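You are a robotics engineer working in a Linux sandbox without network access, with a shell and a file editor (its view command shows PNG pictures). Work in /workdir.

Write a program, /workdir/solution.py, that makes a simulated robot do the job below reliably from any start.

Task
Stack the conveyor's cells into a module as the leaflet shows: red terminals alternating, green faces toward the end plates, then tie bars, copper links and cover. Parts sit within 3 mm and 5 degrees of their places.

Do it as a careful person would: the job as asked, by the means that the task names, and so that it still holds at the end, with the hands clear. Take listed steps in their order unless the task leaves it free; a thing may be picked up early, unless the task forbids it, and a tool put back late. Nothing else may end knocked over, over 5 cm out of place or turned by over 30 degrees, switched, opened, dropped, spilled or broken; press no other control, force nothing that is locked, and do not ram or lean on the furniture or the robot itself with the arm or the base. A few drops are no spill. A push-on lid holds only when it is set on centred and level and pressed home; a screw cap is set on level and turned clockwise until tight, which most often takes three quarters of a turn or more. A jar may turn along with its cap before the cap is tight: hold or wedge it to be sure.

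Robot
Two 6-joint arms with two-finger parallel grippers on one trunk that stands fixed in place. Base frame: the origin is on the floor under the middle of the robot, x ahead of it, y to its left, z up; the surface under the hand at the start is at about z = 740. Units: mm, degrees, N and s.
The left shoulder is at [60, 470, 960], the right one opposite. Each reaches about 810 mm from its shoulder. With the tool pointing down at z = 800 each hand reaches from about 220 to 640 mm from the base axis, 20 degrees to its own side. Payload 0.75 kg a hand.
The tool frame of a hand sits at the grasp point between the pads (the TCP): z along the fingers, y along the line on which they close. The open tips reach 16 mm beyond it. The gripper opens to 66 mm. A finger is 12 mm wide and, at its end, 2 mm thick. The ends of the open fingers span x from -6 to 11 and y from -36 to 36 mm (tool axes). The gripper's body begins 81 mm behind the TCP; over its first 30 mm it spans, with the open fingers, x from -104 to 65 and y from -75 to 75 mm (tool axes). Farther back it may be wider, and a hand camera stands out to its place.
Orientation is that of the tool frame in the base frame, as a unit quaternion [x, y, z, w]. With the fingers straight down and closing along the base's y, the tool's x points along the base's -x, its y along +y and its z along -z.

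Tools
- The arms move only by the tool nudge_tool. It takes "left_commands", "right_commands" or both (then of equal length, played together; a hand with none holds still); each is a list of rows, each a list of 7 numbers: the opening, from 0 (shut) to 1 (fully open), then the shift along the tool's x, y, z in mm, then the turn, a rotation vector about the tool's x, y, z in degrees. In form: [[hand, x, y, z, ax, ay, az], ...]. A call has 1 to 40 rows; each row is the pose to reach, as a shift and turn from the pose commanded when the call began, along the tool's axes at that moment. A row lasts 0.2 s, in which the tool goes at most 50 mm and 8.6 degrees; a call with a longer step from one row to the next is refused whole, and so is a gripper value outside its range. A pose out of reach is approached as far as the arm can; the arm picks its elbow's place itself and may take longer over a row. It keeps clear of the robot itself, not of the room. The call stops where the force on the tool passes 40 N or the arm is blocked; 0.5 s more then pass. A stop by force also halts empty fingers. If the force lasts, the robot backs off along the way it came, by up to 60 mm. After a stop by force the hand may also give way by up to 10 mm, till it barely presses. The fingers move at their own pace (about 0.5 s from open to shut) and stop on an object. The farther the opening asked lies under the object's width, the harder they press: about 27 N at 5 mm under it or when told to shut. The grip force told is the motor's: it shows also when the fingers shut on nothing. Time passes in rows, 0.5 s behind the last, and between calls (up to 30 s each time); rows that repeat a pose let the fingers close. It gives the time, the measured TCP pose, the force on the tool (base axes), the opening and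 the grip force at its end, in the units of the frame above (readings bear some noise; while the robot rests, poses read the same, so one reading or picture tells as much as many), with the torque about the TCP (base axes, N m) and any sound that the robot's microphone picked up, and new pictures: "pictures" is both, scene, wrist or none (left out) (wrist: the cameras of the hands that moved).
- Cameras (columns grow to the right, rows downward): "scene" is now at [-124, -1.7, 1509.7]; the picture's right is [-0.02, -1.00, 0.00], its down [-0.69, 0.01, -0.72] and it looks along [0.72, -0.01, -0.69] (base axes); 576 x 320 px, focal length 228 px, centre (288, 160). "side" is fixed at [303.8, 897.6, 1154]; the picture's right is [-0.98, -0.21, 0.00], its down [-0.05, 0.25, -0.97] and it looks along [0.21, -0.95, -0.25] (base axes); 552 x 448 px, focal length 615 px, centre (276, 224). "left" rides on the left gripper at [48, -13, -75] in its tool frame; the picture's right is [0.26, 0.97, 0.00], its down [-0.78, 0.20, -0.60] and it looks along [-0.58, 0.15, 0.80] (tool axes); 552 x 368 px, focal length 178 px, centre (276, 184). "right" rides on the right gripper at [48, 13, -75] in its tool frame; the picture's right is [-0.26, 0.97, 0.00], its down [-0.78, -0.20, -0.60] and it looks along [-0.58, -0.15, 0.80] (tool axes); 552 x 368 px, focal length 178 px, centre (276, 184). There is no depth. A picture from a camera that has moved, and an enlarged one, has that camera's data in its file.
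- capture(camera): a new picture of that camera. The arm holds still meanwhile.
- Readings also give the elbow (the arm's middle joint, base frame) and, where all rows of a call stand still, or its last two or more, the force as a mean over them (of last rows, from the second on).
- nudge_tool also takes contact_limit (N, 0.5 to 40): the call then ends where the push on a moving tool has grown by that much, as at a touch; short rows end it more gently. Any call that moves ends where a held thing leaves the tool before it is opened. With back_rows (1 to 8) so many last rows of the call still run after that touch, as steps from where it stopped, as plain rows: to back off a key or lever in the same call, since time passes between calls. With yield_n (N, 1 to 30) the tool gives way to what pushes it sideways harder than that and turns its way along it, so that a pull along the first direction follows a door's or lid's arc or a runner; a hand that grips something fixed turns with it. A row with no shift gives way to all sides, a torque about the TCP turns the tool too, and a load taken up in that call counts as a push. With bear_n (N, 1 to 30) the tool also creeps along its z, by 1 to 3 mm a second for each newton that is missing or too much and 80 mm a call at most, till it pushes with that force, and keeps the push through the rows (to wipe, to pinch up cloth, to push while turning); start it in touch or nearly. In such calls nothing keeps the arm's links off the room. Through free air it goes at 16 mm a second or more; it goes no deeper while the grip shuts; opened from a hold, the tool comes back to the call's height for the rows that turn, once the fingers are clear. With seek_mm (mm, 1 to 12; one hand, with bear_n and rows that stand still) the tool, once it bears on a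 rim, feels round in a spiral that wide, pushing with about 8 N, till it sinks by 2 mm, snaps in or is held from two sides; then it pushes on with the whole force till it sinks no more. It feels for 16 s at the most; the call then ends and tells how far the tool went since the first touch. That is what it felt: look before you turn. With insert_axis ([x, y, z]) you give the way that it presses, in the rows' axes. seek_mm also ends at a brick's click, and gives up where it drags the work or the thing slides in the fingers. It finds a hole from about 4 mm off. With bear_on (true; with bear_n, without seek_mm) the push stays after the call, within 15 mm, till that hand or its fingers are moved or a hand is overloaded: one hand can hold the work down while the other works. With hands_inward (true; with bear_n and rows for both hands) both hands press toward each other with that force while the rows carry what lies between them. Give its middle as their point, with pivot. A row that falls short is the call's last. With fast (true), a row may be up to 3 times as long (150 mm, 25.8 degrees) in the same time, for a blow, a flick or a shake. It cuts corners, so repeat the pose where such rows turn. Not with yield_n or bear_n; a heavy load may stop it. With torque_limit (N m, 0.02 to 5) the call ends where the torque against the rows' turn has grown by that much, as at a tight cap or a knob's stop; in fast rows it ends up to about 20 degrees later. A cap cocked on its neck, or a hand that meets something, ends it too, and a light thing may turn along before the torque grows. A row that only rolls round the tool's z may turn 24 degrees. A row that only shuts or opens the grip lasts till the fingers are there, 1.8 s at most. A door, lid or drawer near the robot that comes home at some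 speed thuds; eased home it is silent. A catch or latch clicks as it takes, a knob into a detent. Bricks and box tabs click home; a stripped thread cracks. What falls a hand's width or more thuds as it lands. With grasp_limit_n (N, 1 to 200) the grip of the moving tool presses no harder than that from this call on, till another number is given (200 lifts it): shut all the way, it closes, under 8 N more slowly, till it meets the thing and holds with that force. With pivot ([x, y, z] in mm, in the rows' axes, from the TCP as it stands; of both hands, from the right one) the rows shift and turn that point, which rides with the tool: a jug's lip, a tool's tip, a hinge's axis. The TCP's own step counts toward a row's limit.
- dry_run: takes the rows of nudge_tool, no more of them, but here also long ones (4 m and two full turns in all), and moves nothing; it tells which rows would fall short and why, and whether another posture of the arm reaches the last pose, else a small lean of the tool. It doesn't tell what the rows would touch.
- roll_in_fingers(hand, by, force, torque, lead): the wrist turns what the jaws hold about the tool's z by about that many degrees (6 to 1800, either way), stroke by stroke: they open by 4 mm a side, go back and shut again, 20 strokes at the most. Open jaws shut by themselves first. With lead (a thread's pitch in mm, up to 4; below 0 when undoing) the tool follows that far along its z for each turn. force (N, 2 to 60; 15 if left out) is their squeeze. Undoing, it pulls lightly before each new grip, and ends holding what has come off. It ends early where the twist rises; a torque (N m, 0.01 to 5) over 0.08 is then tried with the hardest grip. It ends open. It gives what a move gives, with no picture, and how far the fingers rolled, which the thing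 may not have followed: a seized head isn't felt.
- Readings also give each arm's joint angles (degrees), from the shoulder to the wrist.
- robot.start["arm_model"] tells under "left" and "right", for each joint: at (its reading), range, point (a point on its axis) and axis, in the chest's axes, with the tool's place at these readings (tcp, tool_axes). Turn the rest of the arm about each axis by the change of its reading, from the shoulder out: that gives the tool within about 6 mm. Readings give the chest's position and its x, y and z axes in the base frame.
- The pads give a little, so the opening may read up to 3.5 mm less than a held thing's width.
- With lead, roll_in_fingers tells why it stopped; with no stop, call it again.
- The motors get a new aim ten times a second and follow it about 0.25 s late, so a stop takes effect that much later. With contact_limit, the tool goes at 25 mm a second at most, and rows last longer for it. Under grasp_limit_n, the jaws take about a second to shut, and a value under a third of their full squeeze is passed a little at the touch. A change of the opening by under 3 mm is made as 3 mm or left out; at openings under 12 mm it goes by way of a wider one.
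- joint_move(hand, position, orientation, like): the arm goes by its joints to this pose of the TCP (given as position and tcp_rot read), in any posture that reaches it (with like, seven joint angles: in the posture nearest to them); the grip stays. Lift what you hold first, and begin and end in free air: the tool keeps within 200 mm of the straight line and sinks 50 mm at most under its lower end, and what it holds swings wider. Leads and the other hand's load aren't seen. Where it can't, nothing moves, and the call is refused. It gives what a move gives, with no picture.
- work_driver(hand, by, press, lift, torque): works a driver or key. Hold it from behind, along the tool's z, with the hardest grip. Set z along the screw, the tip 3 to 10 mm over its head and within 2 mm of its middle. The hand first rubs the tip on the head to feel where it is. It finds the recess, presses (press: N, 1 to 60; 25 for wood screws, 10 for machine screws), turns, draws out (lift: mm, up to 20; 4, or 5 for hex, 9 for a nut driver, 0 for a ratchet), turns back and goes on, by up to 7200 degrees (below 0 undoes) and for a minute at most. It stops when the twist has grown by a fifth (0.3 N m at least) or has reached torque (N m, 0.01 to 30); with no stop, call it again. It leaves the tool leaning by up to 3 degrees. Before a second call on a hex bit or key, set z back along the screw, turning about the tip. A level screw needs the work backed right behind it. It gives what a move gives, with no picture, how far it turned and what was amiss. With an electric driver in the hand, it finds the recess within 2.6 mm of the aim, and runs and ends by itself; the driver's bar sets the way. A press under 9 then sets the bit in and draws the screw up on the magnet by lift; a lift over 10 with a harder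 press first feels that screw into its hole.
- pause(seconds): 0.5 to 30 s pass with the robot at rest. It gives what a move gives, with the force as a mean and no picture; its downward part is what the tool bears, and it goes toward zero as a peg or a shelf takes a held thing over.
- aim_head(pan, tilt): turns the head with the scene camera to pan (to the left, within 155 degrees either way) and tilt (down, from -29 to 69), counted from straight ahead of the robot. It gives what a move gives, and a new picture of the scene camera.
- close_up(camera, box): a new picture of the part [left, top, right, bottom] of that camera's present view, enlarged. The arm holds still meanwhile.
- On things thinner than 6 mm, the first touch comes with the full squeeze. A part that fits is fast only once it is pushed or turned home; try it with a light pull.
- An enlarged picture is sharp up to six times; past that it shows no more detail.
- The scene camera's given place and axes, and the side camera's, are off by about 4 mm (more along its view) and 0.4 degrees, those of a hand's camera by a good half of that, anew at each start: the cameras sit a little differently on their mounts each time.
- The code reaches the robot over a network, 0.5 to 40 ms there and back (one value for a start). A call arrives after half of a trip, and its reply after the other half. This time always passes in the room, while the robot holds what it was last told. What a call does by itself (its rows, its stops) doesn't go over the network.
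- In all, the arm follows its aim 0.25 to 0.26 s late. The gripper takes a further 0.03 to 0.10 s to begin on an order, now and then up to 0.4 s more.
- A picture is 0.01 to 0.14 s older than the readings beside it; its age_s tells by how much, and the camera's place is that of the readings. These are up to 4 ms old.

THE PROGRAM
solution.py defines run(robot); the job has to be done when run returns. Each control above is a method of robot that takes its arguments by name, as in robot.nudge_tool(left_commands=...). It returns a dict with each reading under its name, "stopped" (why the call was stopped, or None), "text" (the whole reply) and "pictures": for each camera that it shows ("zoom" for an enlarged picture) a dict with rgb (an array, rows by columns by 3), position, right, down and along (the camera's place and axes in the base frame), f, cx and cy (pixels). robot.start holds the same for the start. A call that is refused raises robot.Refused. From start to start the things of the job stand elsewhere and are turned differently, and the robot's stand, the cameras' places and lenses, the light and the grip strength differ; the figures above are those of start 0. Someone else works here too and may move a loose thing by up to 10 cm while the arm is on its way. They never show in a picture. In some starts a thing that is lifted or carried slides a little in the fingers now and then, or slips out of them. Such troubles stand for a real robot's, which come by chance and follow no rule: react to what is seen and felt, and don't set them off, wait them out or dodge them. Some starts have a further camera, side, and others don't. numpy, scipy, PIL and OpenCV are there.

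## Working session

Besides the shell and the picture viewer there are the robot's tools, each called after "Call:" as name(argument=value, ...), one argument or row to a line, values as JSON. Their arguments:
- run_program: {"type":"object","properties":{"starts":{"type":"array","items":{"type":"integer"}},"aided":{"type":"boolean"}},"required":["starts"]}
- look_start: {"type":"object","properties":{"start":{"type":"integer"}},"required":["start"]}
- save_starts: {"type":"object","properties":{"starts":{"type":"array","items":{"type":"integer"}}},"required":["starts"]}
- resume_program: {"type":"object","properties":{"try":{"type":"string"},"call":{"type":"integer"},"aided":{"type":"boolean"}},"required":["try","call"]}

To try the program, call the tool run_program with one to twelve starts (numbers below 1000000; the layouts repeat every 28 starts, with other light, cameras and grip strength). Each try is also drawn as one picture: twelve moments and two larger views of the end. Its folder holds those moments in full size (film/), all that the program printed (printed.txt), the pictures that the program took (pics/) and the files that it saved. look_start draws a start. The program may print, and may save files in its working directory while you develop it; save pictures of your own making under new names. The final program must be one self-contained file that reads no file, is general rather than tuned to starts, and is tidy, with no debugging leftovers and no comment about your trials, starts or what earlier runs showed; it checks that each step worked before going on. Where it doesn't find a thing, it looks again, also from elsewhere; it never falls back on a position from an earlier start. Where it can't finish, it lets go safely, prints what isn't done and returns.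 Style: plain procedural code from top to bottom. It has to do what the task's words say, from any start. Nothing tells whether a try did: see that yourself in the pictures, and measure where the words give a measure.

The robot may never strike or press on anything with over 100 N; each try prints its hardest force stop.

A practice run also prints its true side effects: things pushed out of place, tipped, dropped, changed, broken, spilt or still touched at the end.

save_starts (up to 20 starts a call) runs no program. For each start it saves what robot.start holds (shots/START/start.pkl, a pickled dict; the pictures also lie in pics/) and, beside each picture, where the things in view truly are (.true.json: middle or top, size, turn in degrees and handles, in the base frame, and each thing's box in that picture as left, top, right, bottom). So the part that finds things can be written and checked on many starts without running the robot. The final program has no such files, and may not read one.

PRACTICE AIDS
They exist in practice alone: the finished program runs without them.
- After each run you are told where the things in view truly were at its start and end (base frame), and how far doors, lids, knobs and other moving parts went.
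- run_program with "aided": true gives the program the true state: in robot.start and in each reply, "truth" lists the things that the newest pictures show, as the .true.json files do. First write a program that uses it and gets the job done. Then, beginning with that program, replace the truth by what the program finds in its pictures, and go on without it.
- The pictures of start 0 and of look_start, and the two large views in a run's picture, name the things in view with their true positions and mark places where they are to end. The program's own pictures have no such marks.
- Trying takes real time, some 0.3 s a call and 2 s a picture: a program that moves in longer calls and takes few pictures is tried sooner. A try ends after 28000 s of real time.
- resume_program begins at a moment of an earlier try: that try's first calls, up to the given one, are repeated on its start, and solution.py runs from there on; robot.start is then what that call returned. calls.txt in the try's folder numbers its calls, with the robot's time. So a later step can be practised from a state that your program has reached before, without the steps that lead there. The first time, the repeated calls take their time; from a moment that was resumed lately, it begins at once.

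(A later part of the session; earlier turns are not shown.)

```bash
cd /workdir && cat plan.py hand.py
```

```text
from move import *
CORNER, GRID, MARGINS = np.array([0, -1100]), (1000, 1900), (1, 6, 18)

def grasps(width, room, low, across=0, leans=45, rolls=(0,), yaws=(0,), seats=True, first=0):
    """Ways to grip a part with the fingertips down to `low`. The tool comes to `reach` in the part's frame;
    if that is askew, the part turns in line with the pads as they shut, which gives `hold`. `index` numbers the holds."""
    found = []
    for (index, (flip, lean)), roll, yaw in product(enumerate(product((0, 180), np.arange(-leans, leans + 1, 7.5)), first), rolls, yaws):
        R = turn(across * Z) @ turn(lean * Y) @ turn(flip * Z) @ DOWN
        touch = Z * (low + 6.4 * abs(R[2, 0]) - 4 * R[2, 2])
        hold = pose(touch - R @ (0, 0, 12), R)
        reach = pose(touch, turn(yaw * Z) @ turn(across * Z) @ turn(roll * X) @ turn(-across * Z)) @ pose(-touch) @ hold
        slant = np.degrees(np.arccos(-(R @ MOUNT['left'][:3, 2])[2]))
        found.append(SimpleNamespace(reach=reach, hold=hold, index=index, width=width, gap=width + room + abs(yaw) / 3, seats=seats,
                                     straight=roll == yaw == 0, cost=(lean / 30) ** 2 + (roll / 5) ** 2 + (yaw / 8) ** 2 + (slant / 50) ** 4))
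    return found

ROLLS, YAWS = (0, -5, 5, -10, 10), (0, -10, 10, -20, 20, -30, 30)
CELL.weight, CELL.grasps = 7.3, grasps(26.5, 18, 76, leans=60, rolls=ROLLS, yaws=YAWS[:5])
PLATE.weight, PLATE.grasps = 4.7, grasps(8, 20, 100, 0, 60, yaws=YAWS) + grasps(22.6, 11, 109, 90, 75, yaws=YAWS, seats=False, first=34)
BAR.weight, BAR.grasps = 1, grasps(16, 12, 3.5, yaws=YAWS[:5])
LINK.weight, LINK.grasps = 0.1, grasps(20, 12, 1.2, yaws=YAWS[:3])
COVER.weight, COVER.grasps = 1.5, grasps(18.4, 20, 27, rolls=ROLLS, yaws=YAWS)

def relief(job, things):
    """Height maps of the things and the furniture, one for each of MARGINS by which they are widened."""
    blocks = [(T, box) for T, boxes in solids(things) + job.furniture for box in boxes]
    blocks = [apply(T, list(product(*box.T))) for T, box in blocks]
    height = np.full(GRID, TABLE, np.float32)
    for corners in sorted(blocks, key=lambda corners: corners[:, 2].max()):
        cv2.fillConvexPoly(height, cv2.convexHull(np.rint(corners[:, :2] - CORNER)[:, ::-1].astype(np.int32)), corners[:, 2].max())
    return [cv2.dilate(height, np.ones((2 * margin + 1,) * 2)) for margin in MARGINS]

def headroom(height, poses, points):
    """For each pose, how far the points in its frame stay above a height map."""
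    room = np.zeros(len(poses))
    for k in range(0, len(poses), 500):
        x, y, z = (poses[k:k + 500, :3] @ np.c_[points, np.ones(len(points))].T).transpose(1, 0, 2)
        room[k:k + 500] = (z - height[np.clip(x - CORNER[0] + 0.5, 0, GRID[0] - 1).astype(int), np.clip(y - CORNER[1] + 0.5, 0, GRID[1] - 1).astype(int)]).min(1)
    return room

def backed(T, distance):
    """Tool poses drawn back, midway between straight up and along the fingers."""
    return pose(distance * unit(Z - T[..., :3, 2])) @ T

def trouble(arm, poses, gaps, ground):
    """How awkward tool poses are for want of reach and room; infinite where they are impossible. Fingers without a gap go unchecked."""
    worst = np.maximum(strain(reading_for(arm, poses)), strain(reading_for(arm, lifted(poses, 25))))
    cost = np.where(worst < 0, (np.clip(worst + 14, 0, 14) / 11) ** 2, np.inf)
    for gap in set(gaps):
        checks = [(HAND_POINTS, 1, 5, np.inf), (HAND_POINTS, 2, 15, 1)] + [(finger_points(gap), 0, 0.3, np.inf), (finger_points(gap), 1, 0.3, 1)] * int(gap > 0)
        for points, margin, needed, price in checks:
            index = np.flatnonzero((cost < np.inf) & (gaps == gap))
            room = headroom(ground[margin], poses[index], points)
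            if price == np.inf:
                room = np.minimum(room, headroom(ground[margin], backed(poses[index], 35), points))
            cost[index[room < needed]] += price
    return cost

def spots(job, thing, ground):
    """Free places where a thing can be set down for a new grip."""
    lo, hi = job.table
    poses = np.array([job.base.pose @ pose((x, y, 0), turn(yaw * Z)) for x in np.arange(lo[0], hi[0], 20) for y in np.arange(lo[1], hi[1], 30)
                      for yaw in range(0, 360, 30)])
    ends = thing.kind.edges[:, :2].max(0) + 4
    foot = shell([((*-ends, 0), (*ends, 0))], 16)
    local = (inv(job.base.pose) @ poses)[:, :2] @ np.c_[foot, np.ones(len(foot))].T
    on_table, on_floor = ((local.min(2) > lo) & (local.max(2) < hi)).all(1), (np.abs(local - [[0], [15]]).max(2) < (74, 155)).all(1)
    poses = np.concatenate([poses[on_table], lifted(poses[on_floor], FLOOR)])
    poses = poses[headroom(ground[2], poses, foot) > -1]
    if thing.kind is CELL or thing.kind is PLATE:
        poses = np.concatenate([poses, job.lanes[headroom(ground[1], job.lanes, foot) > -30]])
    return poses[np.linalg.norm(poses[:, :2, 3] - thing.pose[:2, 3], axis=1) > 30]

def column(arm, q, low, capped):
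    """Readings from q straight up, as far as they go. The shoulder angle stays over `low`; if capped, it does not grow."""
    foot, path = arm.grip if arm.held else pose(), [q]
    for T in lifted(tool(arm, q), np.arange(12, 330, 12)):
        q = posture(arm, T, low, q[1] if capped else 90)
        if np.linalg.norm((tool(arm, q) @ foot - T @ foot)[:3, 3]) > 12 + len(path):
            break
        path.append(q)

def crossings(arm, a, b):
    """Ways between two readings: two on which the tool turns about the vertical, and the plain one by the joints."""
    shares = np.linspace(0, 1, int(np.abs(b - a).max() / 2) + 8)
    plain = a + np.outer(shares, b - a)
    T = chain(arm.name, plain)
    change = T[-1, :3, :3] @ T[0, :3, :3].T
    yaw = np.degrees(np.arctan2(change[1, 0] - change[0, 1], change[0, 0] + change[1, 1]))
    for yaw in (yaw, yaw - np.copysign(360, yaw)):
        R = turn(np.outer(shares, yaw * Z)) @ turn(np.outer(shares, rotvec(turn(-yaw * Z) @ change))) @ T[0, :3, :3]
        path = joints(arm.name, pose(T[:, :3, 3] + 200 * (R - T[:, :3, :3])[:, :, 2], R))
        if np.abs(np.diff(path, axis=0)).max() < 20 and np.abs(path).max() < 171:
            yield np.clip(path, LOWEST - 3, HIGHEST + 3)
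    yield plain

def route(arm, start, end, ground):
    """The lowest way up, over everything and down between two readings: the room that it leaves, and its legs."""
    points = np.vstack([HAND_POINTS, finger_points(arm.gap)[::2]] + ([apply(arm.grip, shell(arm.held.kind.boxes, 20))] if arm.held else []))
    heavy = too_heavy(arm, np.array([start, end]), load(arm))
    columns = [column(arm, q, start[1] if heavy[0] else -90, heavy.any()) for q in (start, end)]
    heights, best = [np.maximum.accumulate(tool(arm, path)[:, 2, 3]) for path in columns], (-np.inf, None)
    for level in np.arange(min(h[0] for h in heights), max(h[-1] for h in heights) + 20, 20):
        up, down = (path[:np.searchsorted(h, level - 1) + 1] for path, h in zip(columns, heights))
        over = next(crossings(arm, up[-1], down[-1]))
        if over[-1, 1] > over[0, 1] - 1 or not too_heavy(arm, over, load(arm)).any():
            room = headroom(ground[2], tool(arm, over), points).min()
            if room > best[0] + 1:
                best = room, [up, over, down[::-1]]
            if room > 22:
                break
    return best

def rate(arm, places, holds, gaps, ground, weight):
    """For each place and hold: the trouble, the shoulder's angle, and the least angle at which a way from there may end."""
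    poses = (places[:, None] @ np.array([hold.hold for hold in holds])).reshape(-1, 4, 4)
    q = reading_for(arm, lifted(poses, 10))
    least = np.where(too_heavy(arm, q, weight), q[:, 1] + 2, -99)
    return np.reshape([trouble(arm, poses, np.tile(gaps, len(places)), ground), q[:, 1], least], (3, len(places), -1))

def cheapest(targets, least):
    """For each hold and each of its least angles, the lowest cost among the rated targets with so large an angle."""
    costs = []
    for (cost, angle, _), bounds in zip(targets.transpose(2, 0, 1), least.T):
        order = np.argsort(-angle)
        costs.append(np.minimum.accumulate(np.r_[np.inf, cost[order]])[np.searchsorted(-angle[order], -bounds)])
    return np.transpose(costs)

def plan(job, thing, seats, things, later=()):
    """The cheapest way of a thing among the things to one of the seats, by up to three stops where it is gripped anew.
    With things that come `later`, it makes a stop before they come.
    Gives the first leg: the whole cost, the arm, the grasp, where the thing goes, and whether that is its seat."""
    ground = relief(job, apart_from(things, thing))
    coming = relief(job, apart_from(things, thing) + later) if later else ground
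    ways, weight = thing.kind.grasps, thing.kind.weight
    holds, starts = [way for way in ways if way.straight], []
    prices, gaps = np.transpose([(hold.cost, hold.gap) for hold in holds])
    for arm in job.arms:
        if arm.held is thing:
            starts = [(arm, arm.grasp, 0, arm.q, inv(arm.grip))]
            break
        reaches = thing.pose @ np.array([way.reach for way in ways])
        costs = trouble(arm, reaches, np.array([way.gap for way in ways]), ground)
        costs += 6 * (headroom(ground[0], reaches @ np.linalg.inv([way.hold for way in ways]), shell(thing.kind.boxes[:1], 25)) < -35)
        starts += [(arm, way, cost + 4 + way.cost, q, way.hold) for way, cost, q in zip(ways, costs, reading_for(arm, reaches)) if cost < np.inf]

    def first_leg(places, targets, last):
        legs = []
        for arm, way, cost, q, hold in starts:
            total, angle, _ = targets[arm is job.arms[1]][:, :, way.index]
            total = cost + (np.where(angle > q[1] + 2, total + q[1] / 30, np.inf) if too_heavy(arm, q, weight) else total)
            legs += [(total[k], arm, way, q, hold, places[k]) for k in np.argsort(total)[:12:4] if total[k] < np.inf]
        for cost, arm, way, q, hold, place in sorted(legs, key=lambda leg: leg[0])[:40]:
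            laden = SimpleNamespace(**{**vars(arm), 'held': thing, 'grip': inv(hold), 'gap': way.width})
            if route(laden, q, reading_for(arm, lifted(place, 25) @ hold), ground)[0] > 8:
                return SimpleNamespace(cost=cost, arm=arm, grasp=way, goal=place, last=last)
        return SimpleNamespace(cost=np.inf)
    seating = [rate(arm, seats, holds, [(hold.width + 4) * (thing.kind is not CELL) for hold in holds], coming, weight) for arm in job.arms]
    for rated in seating:
        rated[0] = 1.5 * rated[0] + np.where([hold.seats for hold in holds], prices, np.inf)
    best = SimpleNamespace(cost=np.inf) if later else first_leg(seats, seating, True)
    if best.cost > 9 and starts and len(stops := spots(job, thing, coming)):
        there, targets = [rate(arm, stops, holds, gaps, coming, weight) for arm in job.arms], seating
        for _ in range(3):
            rest = np.min([(rated[0] + 4 + prices + cheapest(aims, rated[2])).min(1) for rated, aims in zip(there, targets)], 0)
            onward = [np.stack([rated[0] + rest[:, None], *rated[1:]]) for rated in there]
            targets = [np.concatenate(both, 1) for both in zip(seating, onward)]
        best = min(best, first_leg(stops, onward, False), key=lambda leg: leg.cost)
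    return best

def travel(job, arm, T, high=90):
    """Takes the hand and what it holds up, over everything and down to T."""
    if arm.adrift and not arm.held:
        glide(job, arm, lifted(tool(arm), 40))
        jump(job, arm, arm.q)
    low = arm.q[1] if too_heavy(arm, arm.q, load(arm)) else -90
    room, legs = route(arm, arm.q, posture(arm, T, low, max(low, high)), relief(job, apart_from(job.things, arm.held)))
    print('  travel', arm.name, round(room, 0), legs and np.array([legs[0][0], legs[1][0], legs[1][-1], legs[2][-1]])[:, [1, 2, 4]].round().tolist())  #dbg
    return room > -5 and follow(job, arm, legs, 200)

def park_pose(arm):
    return pose((200, -740 * SIDE[arm.name], 1080), DOWN)

def park(job, arm):
    if not arm.parked:
        arm.offset = pose()
        arm.parked = travel(job, arm, park_pose(arm))
from plan import *

def sight(job, arm, thing):
    """Measures a loose thing by the hand's camera. Tells whether it was found."""
    pic = wrist_picture(job, arm, outline(thing), 35)
    T, share, _ = best_fit([pic], thing.kind, thing.pose, doubt(pic, thing.pose) + spread((3, 3, 1), 0.3, 3), solids(apart_from(job.things, thing)))
    print('  sight', round(share, 2), difference(T, thing.pose))  #dbg
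    if share > thing.kind.share:
        thing.pose = upright(T, T[2, 3])
    return share > thing.kind.share

def play_in_grip(arm, shift, swing, across):
    """Covariance of a held thing's pose: it may slide along the pads, swing about their axis, and lie a little across them."""
    T = tool(arm)
    A = lever(arm.held.pose[:3, 3] - apply(T, (0, 0, 12))) @ np.kron(np.eye(2), T[:3, :3])
    return A @ np.diag(np.array([shift, across, shift, 1.2 * across, swing, 1.2 * across]) ** 2) @ A.T

def sight_held(job, arm, pic):
    """Measures how the held thing lies in the fingers; if that agrees with how it was gripped, both count. Tells whether it was found."""
    thing = arm.held
    for scale in (1, 4):
        cov = play_in_grip(arm, 2 * scale, 2.5 * scale, 1)
        T, share, information = best_fit([pic], thing.kind, thing.pose, cov, solids(apart_from(job.things, thing)))
        if share > 0.8 * thing.kind.share:
            gripped, kept = tool(arm) @ arm.gripped, play_in_grip(arm, 0.8, 0.4, 1.5)
            miss, precision = difference(T, gripped), np.linalg.inv(2 * np.linalg.inv(information + np.linalg.inv(cov)) + kept)
            print('  held', round(share, 2), difference(inv(tool(arm)) @ T, arm.gripped), np.sqrt(np.diag(np.linalg.inv(information + np.linalg.inv(cov)))), round(miss @ precision @ miss), arm.gap)  #dbg
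            if miss @ precision @ miss < 20:
                T = moved(gripped, kept @ precision @ miss)
            else:
                arm.gripped = inv(tool(arm)) @ T
            thing.pose, arm.grip = T, inv(tool(arm)) @ T
            return True
        print('  held not seen', round(share, 2), arm.gap)  #dbg
    return False

def sight_module(job, arm, mates, points):
    """Finds the module by the hand's camera, which corrects the arm's place, and then each of the mates in it."""
    pic, fixed = wrist_picture(job, arm, points, 25), [thing for thing in job.things if thing.fixed]
    origin = job.base.pose
    T, share, information = best_fit([pic], group(fixed, origin), origin, doubt(pic, origin), solids(apart_from(job.things, *fixed)))
    print('  module', round(share, 2), difference(T, origin), np.sqrt(np.diag(np.linalg.inv(information + np.linalg.inv(doubt(pic, origin))))))  #dbg
    if share > 0.4:
        pic['pose'], arm.offset = origin @ inv(T) @ pic['pose'], origin @ inv(T) @ arm.offset
        note(job, job.reply)
    for mate in mates:
        T, share, _ = fit([pic], mate.kind, mate.pose, spread((0.5, 0.5, 0.2), 0.3), solids(apart_from(job.things, mate)))
        print('  mate', round(share, 2), difference(T, mate.pose))  #dbg
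        if share > 0.4:
            mate.pose = T
    return pic

def holding(job, arm):
    """Whether the hand still holds its thing; if not, that thing's place is no longer known."""
    if arm.held and arm.gap < arm.grasp.width - 5:
        print('LOST', arm.held.kind.name, arm.held.pose[:3, 3])  #dbg
        arm.held.lost, arm.held = True, None
        set_gap(job, arm, arm.grasp.gap)
    return arm.held is not None

def take(job, arm, thing, grasp):
    """Grips a thing and lifts it a little. Tells whether it is held."""
    arm.opening, expected = grasp.gap / 66, thing.pose
    if not travel(job, arm, backed(thing.pose @ grasp.reach, 50)):
        return False
    thing.lost = not sight(job, arm, thing)
    if thing.lost or (np.abs(difference(thing.pose, expected)) > 10).any():
        return False
    goal = thing.pose @ grasp.reach
    tips = apply(goal, (0, 0, 12))
    if not (glide(job, arm, backed(goal, 25), backed(goal, 4)) and hunt(job, arm, backed(goal, 4), tips, (1.5, 1.5, 3, 1.5, 1.5, 1.5))
            and hunt(job, arm, goal, tips, (1.5, 1.5, 0.8, 1.5, 1.5, 1.5))):
        glide(job, arm, backed(tool(arm), 40), learn=False)
        return False
    set_gap(job, arm, 0)
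    miss = difference(inv(tool(arm)) @ thing.pose @ grasp.reach, pose())
    print('  gap', arm.gap, job.reply[arm.name + '_finger_force'], miss)  #dbg
    arm.held, arm.grasp = thing, grasp
    arm.grip = arm.gripped = moved(pose(), miss * (1, 0, 1, 0, 1, 0)) @ inv(grasp.hold)
    if holding(job, arm):
        glide(job, arm, lifted(tool(arm), 25), speed=60)
    if holding(job, arm):
        sight_held(job, arm, wrist_picture(job, arm, outline(thing)))
    return holding(job, arm)

def sink(job, arm, depth):
    """Lowers the tool by the shoulder alone, which keeps it best in line. Tells how far it fell short."""
    height, step = tool(arm)[2, 3], np.eye(6)[1] * depth / -slopes(arm)[2, 1]
    path = centres(arm, arm.q + np.outer((0.3, 0.6, 1, 1, 1), step))
    send(job, arm, path + np.outer((1, 1, 1, 1, 0), np.sign(step) * PLAY))
    print('  sink', round(depth, 1), round(height - tool(arm)[2, 3], 1))  #dbg
    return depth - height + tool(arm)[2, 3]

def let_go(job, arm, gap):
    arm.held = None
    set_gap(job, arm, gap)
    glide(job, arm, lifted(tool(arm), 20), backed(lifted(tool(arm), 20), 30), speed=50, learn=False)

def set_down(job, arm, goal):
    """Stands the held thing on a free spot."""
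    thing = arm.held
    if not (travel(job, arm, lifted(goal, 20) @ inv(arm.grip)) and holding(job, arm)):
        return
    sight_held(job, arm, wrist_picture(job, arm, outline(thing)))
    glide(job, arm, lifted(goal, 5) @ inv(arm.grip))
    hunt(job, arm, lifted(goal, 4) @ inv(arm.grip), goal[:3, 3], (5, 5, 2, 1, 1, 3))
    if sink(job, arm, thing.pose[2, 3] - goal[2, 3] + 3) < 1.5:
        sink(job, arm, 4)
    print('  set', difference(thing.pose, goal))  #dbg
    thing.pose = upright(thing.pose, goal[2, 3])
    let_go(job, arm, arm.grasp.gap)

def seat_pose(slot, seat):
    """Where a part belongs, following the pins, studs or lugs of its mates as they were last seen."""
    if not slot.mates:
        return seat
    a, b = np.array([apply(mate.pose @ inv(mate.seat), point) for mate, point in zip(slot.mates, slot.points)])
    swing = np.cross(unit(slot.points[1] - slot.points[0]), unit(b - a))[2]
    return moved(seat, np.r_[((a + b) / 2 - np.mean(slot.points, 0))[:2], 0, 0, 0, np.degrees(swing)])

def insert(job, arm, slot, seat):
    """Puts the held thing in its seat. A cell goes in tilted away from its neighbour, to leave room for the finger between them."""
    thing, (ahead, along, _) = arm.held, job.base.pose[:3, :3].T
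    edge, mouth = seat[:3, 3] + 13.25 * along, seat[:3, 3] + slot.entry * Z
    tilt = pose(edge - 0.8 * along, turn(-8.5 * ahead)) @ pose(-edge) if thing.kind is CELL else pose()
    side = 4 * along * (thing.kind is CELL)

    def goal(rise, shift=0):
        return pose(rise * Z + shift) @ tilt @ seat_pose(slot, seat) @ inv(arm.grip)

    def look():
        pic = sight_module(job, arm, slot.mates, np.vstack([outline(thing), apply(seat, thing.kind.edges[::5, :3])]))
        return holding(job, arm) and sight_held(job, arm, pic)

    def ceiling(margin):
        q = reading_for(arm, goal(slot.entry + 2))
        return q[1] - margin if too_heavy(arm, q, load(arm)) else 90
    if not (travel(job, arm, goal(slot.entry + 14, slot.aside * along), ceiling(2)) and look()):
        return False
    glide(job, arm, goal(slot.entry + 14, side), goal(slot.entry + 4, side), high=ceiling(0.7))
    for attempt in range(6):
        for _ in range(1 if attempt else 2):
            if not (hunt(job, arm, goal(slot.entry + 2, side), mouth, slot.tolerance) and look()):
                return False
        hunt(job, arm, goal(slot.entry + 2, side), mouth, slot.tolerance)
        depth = min(slot.entry - 1.5, 7)
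        print('  before', difference(thing.pose, lifted(tilt @ seat_pose(slot, seat), slot.entry)), arm.q)  #dbg
        sink(job, arm, (tool(arm) - goal(slot.entry - depth))[2, 3])
        print('  entered', difference(thing.pose, lifted(tilt @ seat_pose(slot, seat), slot.entry)))  #dbg
        if (tool(arm) - goal(slot.entry))[2, 3] < -0.5 * depth:
            break
        glide(job, arm, lifted(tool(arm), 4), learn=False)
    else:
        return False
    if thing.kind is CELL or thing.kind is PLATE:
        glide(job, arm, goal(2.5), speed=40, learn=False)
    if thing.kind is CELL:
        hunt(job, arm, goal(2.5), seat[:3, 3], (1, 0.4, 1.5, 1, 1, 0.5))
    sink(job, arm, (tool(arm) - goal(0))[2, 3] + 3)
    look()
    print('  down', difference(thing.pose, tilt @ seat_pose(slot, seat)))  #dbg
    thing.pose = thing.seat = seat
    let_go(job, arm, arm.grasp.width + 4.5)
    pic = sight_module(job, arm, slot.mates, outline(thing))
    T, share, _ = best_fit([pic], thing.kind, seat, spread(1.5, 1), solids(apart_from(job.things, thing)))
    print('  RESULT', thing.kind.name, round(share, 2), difference(T, seat))  #dbg
    thing.pose, thing.fixed, arm.offset = T, True, pose()
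    return True
```

```bash
cd /workdir && cat job.py harness.py build.py offline.py dry.py
```

```text
from hand import *
VIEWS = [(0, 0, 0, 220), (60, 25, 0, 200), (120, 10, 20, 200), (60, 0, -20, 180), (0, 35, 0, 260), (-60, 10, 20, 200), (-120, 20, -20, 200), (-60, 0, 0, 260)]

def calibrate(job, arm, things, origin):
    """Finds the arm's errors from pictures of things whose places are known."""
    model, sights = group(things, origin), []
    corners = apply(origin, model.edges[::10, :3])
    middle = np.r_[corners[:, :2].mean(0), np.median(corners[:, 2])]
    out = unit((middle - shoulder(arm.name)) * [1, 1, 0])

    def misses(error):
        return np.concatenate([error / ERRORS] + [root @ difference(seen, camera(arm, q, error)) for q, seen, root in sights])
    for yaw, lean, roll, height in VIEWS:
        R = turn(lean * np.cross(out, Z) + roll * out) @ turn((yaw + np.degrees(np.arctan2(out[1], out[0]))) * Z) @ DOWN
        ray = R @ (-0.3, 0, 1)
        T = pose(middle + ray * (max(middle[2] + height, TABLE + 260) - middle[2]) / ray[2] - R @ MOUNT[arm.name][:3, 3], R)
        T[2, 3] = max(T[2, 3], TABLE + 205)
        poses = pose(np.outer(np.arange(0, 200, 8), -out)) @ T
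        easy = strain(reading_for(arm, poses)) < -4
        if not easy.any() or not travel(job, arm, poses[easy.argmax()]):
            continue
        pic = wrist_picture(job, arm, corners, 30)
        fitted, share, information = best_fit([pic], model, origin, doubt(pic, origin), solids(apart_from(job.things, *things)))
        print(' ', arm.name, round(share, 2), difference(fitted, origin).round(1))  #dbg
        if share > 0.5:
            A = lever(origin[:3, 3] - pic['pose'][:3, 3])
            cov = np.linalg.inv(A.T @ information @ A + 1e-4 * np.eye(6)) + spread(0.3, 0.1)
            sights.append((arm.q, origin @ inv(fitted) @ pic['pose'], np.linalg.cholesky(np.linalg.inv(cov)).T))
            result = least_squares(misses, arm.error, loss='soft_l1', f_scale=2)
            arm.error, arm.spread = result.x, np.linalg.inv(result.jac.T @ result.jac)
    print(arm.error.round(2), misses(arm.error)[15:].std())  #dbg
    park(job, arm)
    return len(sights)

def survey(job):
    for arm in job.arms:
        jump(job, arm, arm.q - (0, 10, -4, 0, 0, 0))
        jump(job, arm, reading_for(arm, park_pose(arm)))
        arm.parked = True
    job.scene = {**as_picture(job.robot.aim_head(pan=-14, tilt=48)['pictures']['scene']), 'doubt': spread(5, 0.4)}
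    base = detect([job.scene], BASE, TABLE, ((150, -800), (900, 600)), 1)[0]
    pics = scene_pictures(job, [base.pose[:3, 3] + (0, 15, 20)], 450)
    T = best_fit(pics, BASE, base.pose, doubt(pics[0], base.pose))[0]
    base.pose, base.fixed = upright(T, TABLE), True
    job.scene.update(pose=base.pose @ inv(T) @ job.scene['pose'], doubt=spread(1, 0.08))
    pics = scene_pictures(job, apply(base.pose, [(0, 390, 100), (50, 0, 20), (30, -400, 0)]), 850)
    job.base, job.things, middle = base, [base], base.pose[:2, 3]
    for kind, level, count in ((CELL, TABLE + 50, 8), (PLATE, TABLE, 2), (COVER, TABLE, 1), (BAR, TABLE, 2), (LINK, TABLE, 7)):
        found = detect(pics, kind, level, (middle - (260, 700), middle + (380, 700)), count, job.things)
        print(kind.name, len(found))  #dbg
        job.things += found
    cells = [thing for thing in job.things if thing.kind is CELL]
    level = np.median([cell.pose[2, 3] for cell in cells])
    for thing in job.things[1:]:
        thing.pose = upright(thing.pose, level if thing.kind is CELL else TABLE)
    for cell in cells:
        cell.green = colour_at(pics, apply(cell.pose, list(product((-50, -25, 0, 25, 50), [13.3], (55, 65, 74)))), COLOURS.index('olive')).mean() > 0.4
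    furnish(job, cells)

def furnish(job, cells):
    """Marks out the conveyor, the leaflet behind the parts, and the free table top."""
    frame = job.base.pose
    belt = apply(inv(frame), np.vstack([outline(cell) for cell in cells]))
    parts = apply(inv(frame), np.vstack([outline(thing) for thing in job.things if thing.kind is not CELL]))
    back = max(parts[parts[:, 1] > -200, 0].max(), 230)
    leaflet = [((back + 10 + x, -220, 0), (back + 40 + x, 320, 1.5 * x)) for x in range(0, 200, 10)]
    job.furniture = [(frame, np.array([(belt.min(0) - (45, 32, 50), np.r_[belt.max(0)[:2] + (45, 60), belt[:, 2].min() + 20])] + leaflet))]
    job.lanes = np.array([cell.pose @ pose(rotation=turn(yaw * Z)) for cell in cells for yaw in (0, 180)])
    xs = np.arange(-112, -300, -3)
    uv = np.rint(project(job.scene, apply(frame, list(product(xs, range(-300, 101, 20), [0]))))).astype(int).clip(0, 2 * job.scene['centre'].astype(int))
    shade = np.median(job.scene['smooth'][uv[:, 1], uv[:, 0]].sum(1).reshape(len(xs), -1), 1)
    job.table = np.array([(xs[(shade < 0.7 * shade[:8].max()).argmax()] + 15, parts[:, 1].min()), (back, parts[:, 1].max())])
    print('table', job.table.round().tolist(), 'green', [cell.green for cell in cells])  #dbg

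def slots(job):
    """The module's places in the leaflet's order."""
    def slot(kind, place, yaw, entry, tolerance, aside=0, mates=(), half=0, green=None):
        seat = job.base.pose @ pose(place, turn(yaw * Z))
        seats = np.array([seat] if kind is CELL else [seat, seat @ pose(rotation=turn(180 * Z))])
        return SimpleNamespace(kind=kind, seats=seats, entry=entry, tolerance=tolerance, aside=aside, green=green, holders=mates,
                               points=apply(seat, [(-half, 0, 15), (half, 0, 15)]))
    plates = [slot(PLATE, (0, side * PLATE_Y, FLOOR), 0, 39.3, (1, 0.4, 1.2, 0.6, 0.6, 0.3), 12 * side) for side in (-1, 1)]
    cells = [slot(CELL, (0, (k - 3.5) * PITCH, FLOOR), 0 if k % 2 else 180, 12.2, (0.4, 1.5, 1.2, 1, 0.5, 0.6), 14, green=k in (0, 7)) for k in range(8)]
    bars = [slot(BAR, (x, 0, FLOOR + 92), 90, 16, (0.4, 0.4, 1.2, 0.4, 1, 0.25), mates=(0, 9), half=PLATE_Y) for x in (26, -26)]
    links = [slot(LINK, (-56 if k % 2 else 56, (k - 3) * PITCH, FLOOR + 95.5), 90, 8.5, (0.5, 0.5, 1.2, 2, 2, 1.5), mates=(k + 1, k + 2), half=PITCH / 2)
             for k in (6, 4, 2, 0, 5, 3, 1)]
    cover = slot(COVER, (0, 0, FLOOR + 92), 90, 9.5, (0.4, 0.4, 1.2, 0.4, 0.6, 0.25), mates=(0, 9), half=PLATE_Y)
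    return [plates[0], *cells, plates[1], *bars, *links, cover]

def loose(job, kind):
    return [thing for thing in job.things if thing.kind is kind and not thing.fixed]

def ghost(kind, T):
    return SimpleNamespace(kind=kind, pose=T)

def transfer(job, thing, leg, slot, later=()):
    """Carries out a planned leg. Tells whether the thing has come to its seat."""
    arm = leg.arm
    print('PLAN', desc(job, thing, leg), thing.kind.name, thing.pose[:3, 3])  #dbg
    for other in apart_from(job.arms, arm):
        park(job, other)
    if arm.held is not thing and not take(job, arm, thing, leg.grasp):
        return False
    if leg.last:
        return insert(job, arm, slot, leg.goal)
    set_down(job, arm, leg.goal)
    return False

def clear_way(job, slot, leg, thing):
    """Moves a link out of the place where a leg ends. Tells whether there was one."""
    room = ghost(SimpleNamespace(boxes=thing.kind.boxes + [[-22], [22]]), leg.goal)
    for link in loose(job, LINK):
        if headroom(relief(job, [room])[0], link.pose[None], LINK.edges[:, :3])[0] < -20:
            shift = plan(job, link, job.slots[-2].seats, job.things, [room] + finished(job))
            if shift.cost < np.inf:
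                transfer(job, link, shift, None)
                return True
    return False

def finished(job):
    """The cells and plates at their seats."""
    return [ghost(slot.kind, slot.seats[0]) for slot in job.slots[len(job.stack):10]]

def prepare(job):
    """Brings forward the parts that the stack of cells would shut off, and keeps the table before it free."""
    future = apart_from(job.things, *loose(job, CELL))
    front = ghost(SimpleNamespace(boxes=np.array([((-300, -100, 0), (100, 200, 5))])), job.base.pose)
    for slot in job.slots[9], job.slots[10], job.slots[12], job.slots[-1]:
        stack = finished(job)[:8 if slot.kind is PLATE else 9]
        for thing in loose(job, slot.kind):
            for attempt in range(3):
                waiting = plan(job, thing, slot.seats, future + stack).cost
                leg = plan(job, thing, slot.seats, job.things, stack + [front]) if waiting > 9 else None
                print('  prepare', thing.kind.name, round(waiting, 1), leg and round(leg.cost, 1))  #dbg
                if leg is None or leg.cost > waiting - 1 or leg.cost == np.inf:
                    break
                transfer(job, thing, leg, slot)

def fill(job, slot):
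    slot.mates = [job.stack[k] for k in slot.holders]
    for attempt in range(10):
        choice = sorted((thing for thing in loose(job, slot.kind) if thing.green == slot.green), key=lambda thing: np.linalg.norm(thing.pose[:2, 3] - job.base.pose[:2, 3] + (150, 0)))
        legs = []
        for thing in choice:
            legs.append((plan(job, thing, slot.seats, job.things), thing))
            if legs[-1][0].cost < 11:
                break
        leg, thing = min(legs, key=lambda pair: pair[0].cost)
        if leg.cost > 11 and slot.kind is not LINK:
            easier = plan(job, thing, slot.seats, apart_from(job.things, *loose(job, LINK)))
            if easier.cost < leg.cost - 2 and clear_way(job, slot, easier, thing):
                continue
        if leg.cost == np.inf:
            print('NO PLAN', thing.kind.name, thing.pose[:3, 3])  #dbg
            return False
        if transfer(job, thing, leg, slot):
            job.stack.append(thing)
            return True

def run(robot):
    job = SimpleNamespace(robot=robot, arms=[new_arm(hand, as_picture(robot.start['pictures'][hand])) for hand in SIDE], things=[], stack=[])
    mark(job, 'start')  #dbg
    note(job, robot.start)
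    survey(job)
    cells = loose(job, CELL)
    calibrate(job, job.arms[0], cells, pose(np.mean([cell.pose[:3, 3] for cell in cells], 0)))
    calibrate(job, job.arms[1], [job.base], job.base.pose)
    go_on(job)

def go_on(job):
    job.slots = slots(job)
    for slot in job.slots[len(job.stack):LAST]:
        mark(job, 's%d' % len(job.stack))  #dbg
        if len(job.stack) == 1:
            prepare(job)
            mark(job, 'p')  #dbg
        if not fill(job, slot):
            break
    for arm in job.arms:
        park(job, arm)
LAST = 4
def desc(job,thing,leg):  #dbg
    qa=reading_for(leg.arm,thing.pose@leg.grasp.reach); qb=reading_for(leg.arm,leg.goal@leg.grasp.hold); w=thing.kind.weight  #dbg
    lean=np.degrees(np.arccos(-leg.grasp.hold[2,2])); ask=np.linalg.norm(rotvec((inv(leg.grasp.hold)@leg.grasp.reach)[:3,:3]))  #dbg
    return '%s c%.0f L%.0f%s%s q%.0f%s>%.0f%s%s'%(leg.arm.name[0],leg.cost,lean,'x' if not leg.grasp.seats else '','a%.0f'%ask if ask>1 else '',qa[1],'H'*int(too_heavy(leg.arm,qa,w)),qb[1],'H'*int(too_heavy(leg.arm,qb,w)),'' if leg.last else '(%.0f,%.0f,%.0f)'%tuple(leg.goal[:3,3]-job.base.pose[:3,3]))  #dbg
import sys, pickle, traceback, base64, zlib, io, time
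np.set_printoptions(suppress=True, linewidth=200, precision=2)
KINDS = {k.name: k for k in (BASE, CELL, PLATE, BAR, LINK, COVER)}
LOG, PICS, MARKS, JOBS = [], [], {}, []
class Counted:
    def __init__(s, robot, calls): s.r, s.calls, s.Refused, s.start, s.time = robot, calls, robot.Refused, robot.start, 0
    def __getattr__(s, name):
        def call(**kw):
            s.calls += 1
            reply = getattr(s.r, name)(**kw)
            s.time = reply.get('time_s', s.time)
            extra = [l for l in reply.get('text', '').splitlines() if not l.startswith(('time_s', 'left_', 'right_', 'chest', 'head pan', 'left joints', 'right joints', 'stops so'))]
            if extra and 'time_s' in reply: print('   >>', s.calls, name, ' | '.join(extra)[:400])
            return reply
        return call
class Pk(pickle.Pickler):
    def persistent_id(s, o):
        if isinstance(o, Counted): return 'robot'
        if isinstance(o, SimpleNamespace) and KINDS.get(getattr(o, 'name', None)) is o: return o.name
        if isinstance(o, np.ndarray) and o.ndim == 3 and o.size > 50000: return 'none'
class Unpk(pickle.Unpickler):
    def persistent_load(s, i): return ROBOT if i == 'robot' else KINDS.get(i)
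def mark(job, label):
    b = io.BytesIO(); Pk(b).dump(job)
    while label in MARKS: label += "'"
    MARKS[label] = (ROBOT.calls, b.getvalue()); JOBS[:] = [job]
    print('== %s call %d t %.0f' % (label, ROBOT.calls, ROBOT.time))
def keep(tag, pic, **more):
    PICS.append(dict(tag=tag, call=ROBOT.calls, **{k: v for k, v in pic.items() if k not in ('smooth', 'maps', 'rgb', 'mask')}, **more,
                     png=cv2.imencode('.jpg', pic['rgb'], [1, 95])[1], maskpng=cv2.imencode('.png', pic['mask'].astype(np.uint8))[1] if 'mask' in pic else None))
real_run = run
def run(robot):
    global ROBOT
    ROBOT = Counted(robot, RESUME[0] if RESUME else 0)
    out, sys.stdout = sys.stdout, open('out.txt', 'w', buffering=1)
    try:
        if RESUME: go_on(Unpk(io.BytesIO(zlib.decompress(base64.b64decode(RESUME[1])))).load())
        else: real_run(ROBOT)
    except Exception:
        traceback.print_exc(file=sys.stdout); out.write('EXC ' + traceback.format_exc().splitlines()[-1][:150] + '\n')
    finally:
        if JOBS: mark(JOBS[0], 'end')
        sys.stdout.close(); sys.stdout = out
        pickle.dump(MARKS, open('marks.pkl', 'wb')); pickle.dump((LOG, PICS), open('log.pkl', 'wb'))
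"""build.py [-final] [-resume runs/NNN_startS label] files...  -> solution.py"""
import sys,re,pickle,base64,zlib
args=sys.argv[1:]; final='-final' in args; args=[a for a in args if a!='-final']; state=''
if '-resume' in args:
    i=args.index('-resume'); run,label=args[i+1:i+3]; del args[i:i+3]
    marks=pickle.load(open(run+'/marks.pkl','rb')); calls,blob=marks[label]
    state='RESUME=(%d,%r)\n'%(calls,base64.b64encode(zlib.compress(blob))); print('resume at call',calls)
out=[]
for f in args:
    lines=[l for l in open(f) if not re.match(r'from (vis|arm|models|body|see|move|plan|task|hand|job) import',l)]
    out.append(''.join(l for l in lines if not(final and '#dbg' in l)))
if not final: out.append((state or 'RESUME=None\n')+open('harness.py').read())
open('solution.py','w').write('\n'.join(out))
"""offline helpers: job from a run's mark"""
import builtins, pickle, io, time
builtins.LOG=[]; builtins.keep=lambda *a,**k:None; builtins.mark=lambda *a:None
from job import *
from dev import load_run, overlay, save, mont
np.set_printoptions(suppress=True,linewidth=200,precision=2)
KINDS={k.name:k for k in (BASE,CELL,PLATE,BAR,LINK,COVER)}
class Unpk(pickle.Unpickler):
    def persistent_load(s,i): return KINDS.get(i)
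def load_job(run,label): return Unpk(io.BytesIO(pickle.load(open(run+'/marks.pkl','rb'))[label][1])).load()
def show(run,calls,cols=3,sc=0.75,over=True,kinds=None):
    LOG,P=load_run(run); ims=[]
    for p in P:
        if p['call'] in calls:
            im=p['rgb'].copy(); th=[(KINDS[n],T) for n,T in p['things']]
            if over:
                for k,T in th:
                    if kinds is None or k.name in kinds: im=overlay(p,k,T,[(U,j.boxes) for j,U in th if U is not T],im=im)
            ims.append((im,'%s %d'%(p['tag'],p['call'])))
    save('tmp/m.png',mont([i[0] for i in ims],cols,[i[1] for i in ims],sc))
def calls(run): return [(p['tag'][0],p['call']) for p in pickle.load(open(run+'/log.pkl','rb'))[1]]
"""dry run of go_on on surveyed states: dry.py run_prefix starts..."""
import sys
from offline import *
import job as J, contextlib
def take(job,arm,thing,grasp): job.cur=thing; return True
def set_down(job,arm,goal): job.cur.pose=goal
def insert(job,arm,slot,goal): job.cur.pose=job.cur.seat=goal; job.cur.fixed=True; return True
J.take,J.set_down,J.insert,J.park=take,set_down,insert,lambda *a:None
for s in sys.argv[2:]:
    job=load_job('runs/%s_start%s'%(sys.argv[1],s),'end'); job.table[0,0]=-193
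    for a in job.arms: a.strength=11.0
    t0=time.time(); buf=io.StringIO()
    with contextlib.redirect_stdout(buf):
        try: J.go_on(job)
        except Exception as e: print('NO',repr(e))
    open('tmp/dry%s.txt'%s,'w').write(buf.getvalue()); out=[]
    for l in buf.getvalue().splitlines():
        if l.startswith('PLAN'):
            w=l.split(); n='C' if 'cell' in l else 'P' if 'plate' in l else 'B' if 'bar' in l else 'K' if 'link' in l else 'V'
            if n in 'CP' or '(' in l or int(w[2][1:])>8: out.append(n+':'+' '.join(w[1:5]))
        elif l.startswith('NO'): out.append(l)
    print('**',s,'%.0fs'%(time.time()-t0),len(job.stack),' | '.join(out),flush=True)
```

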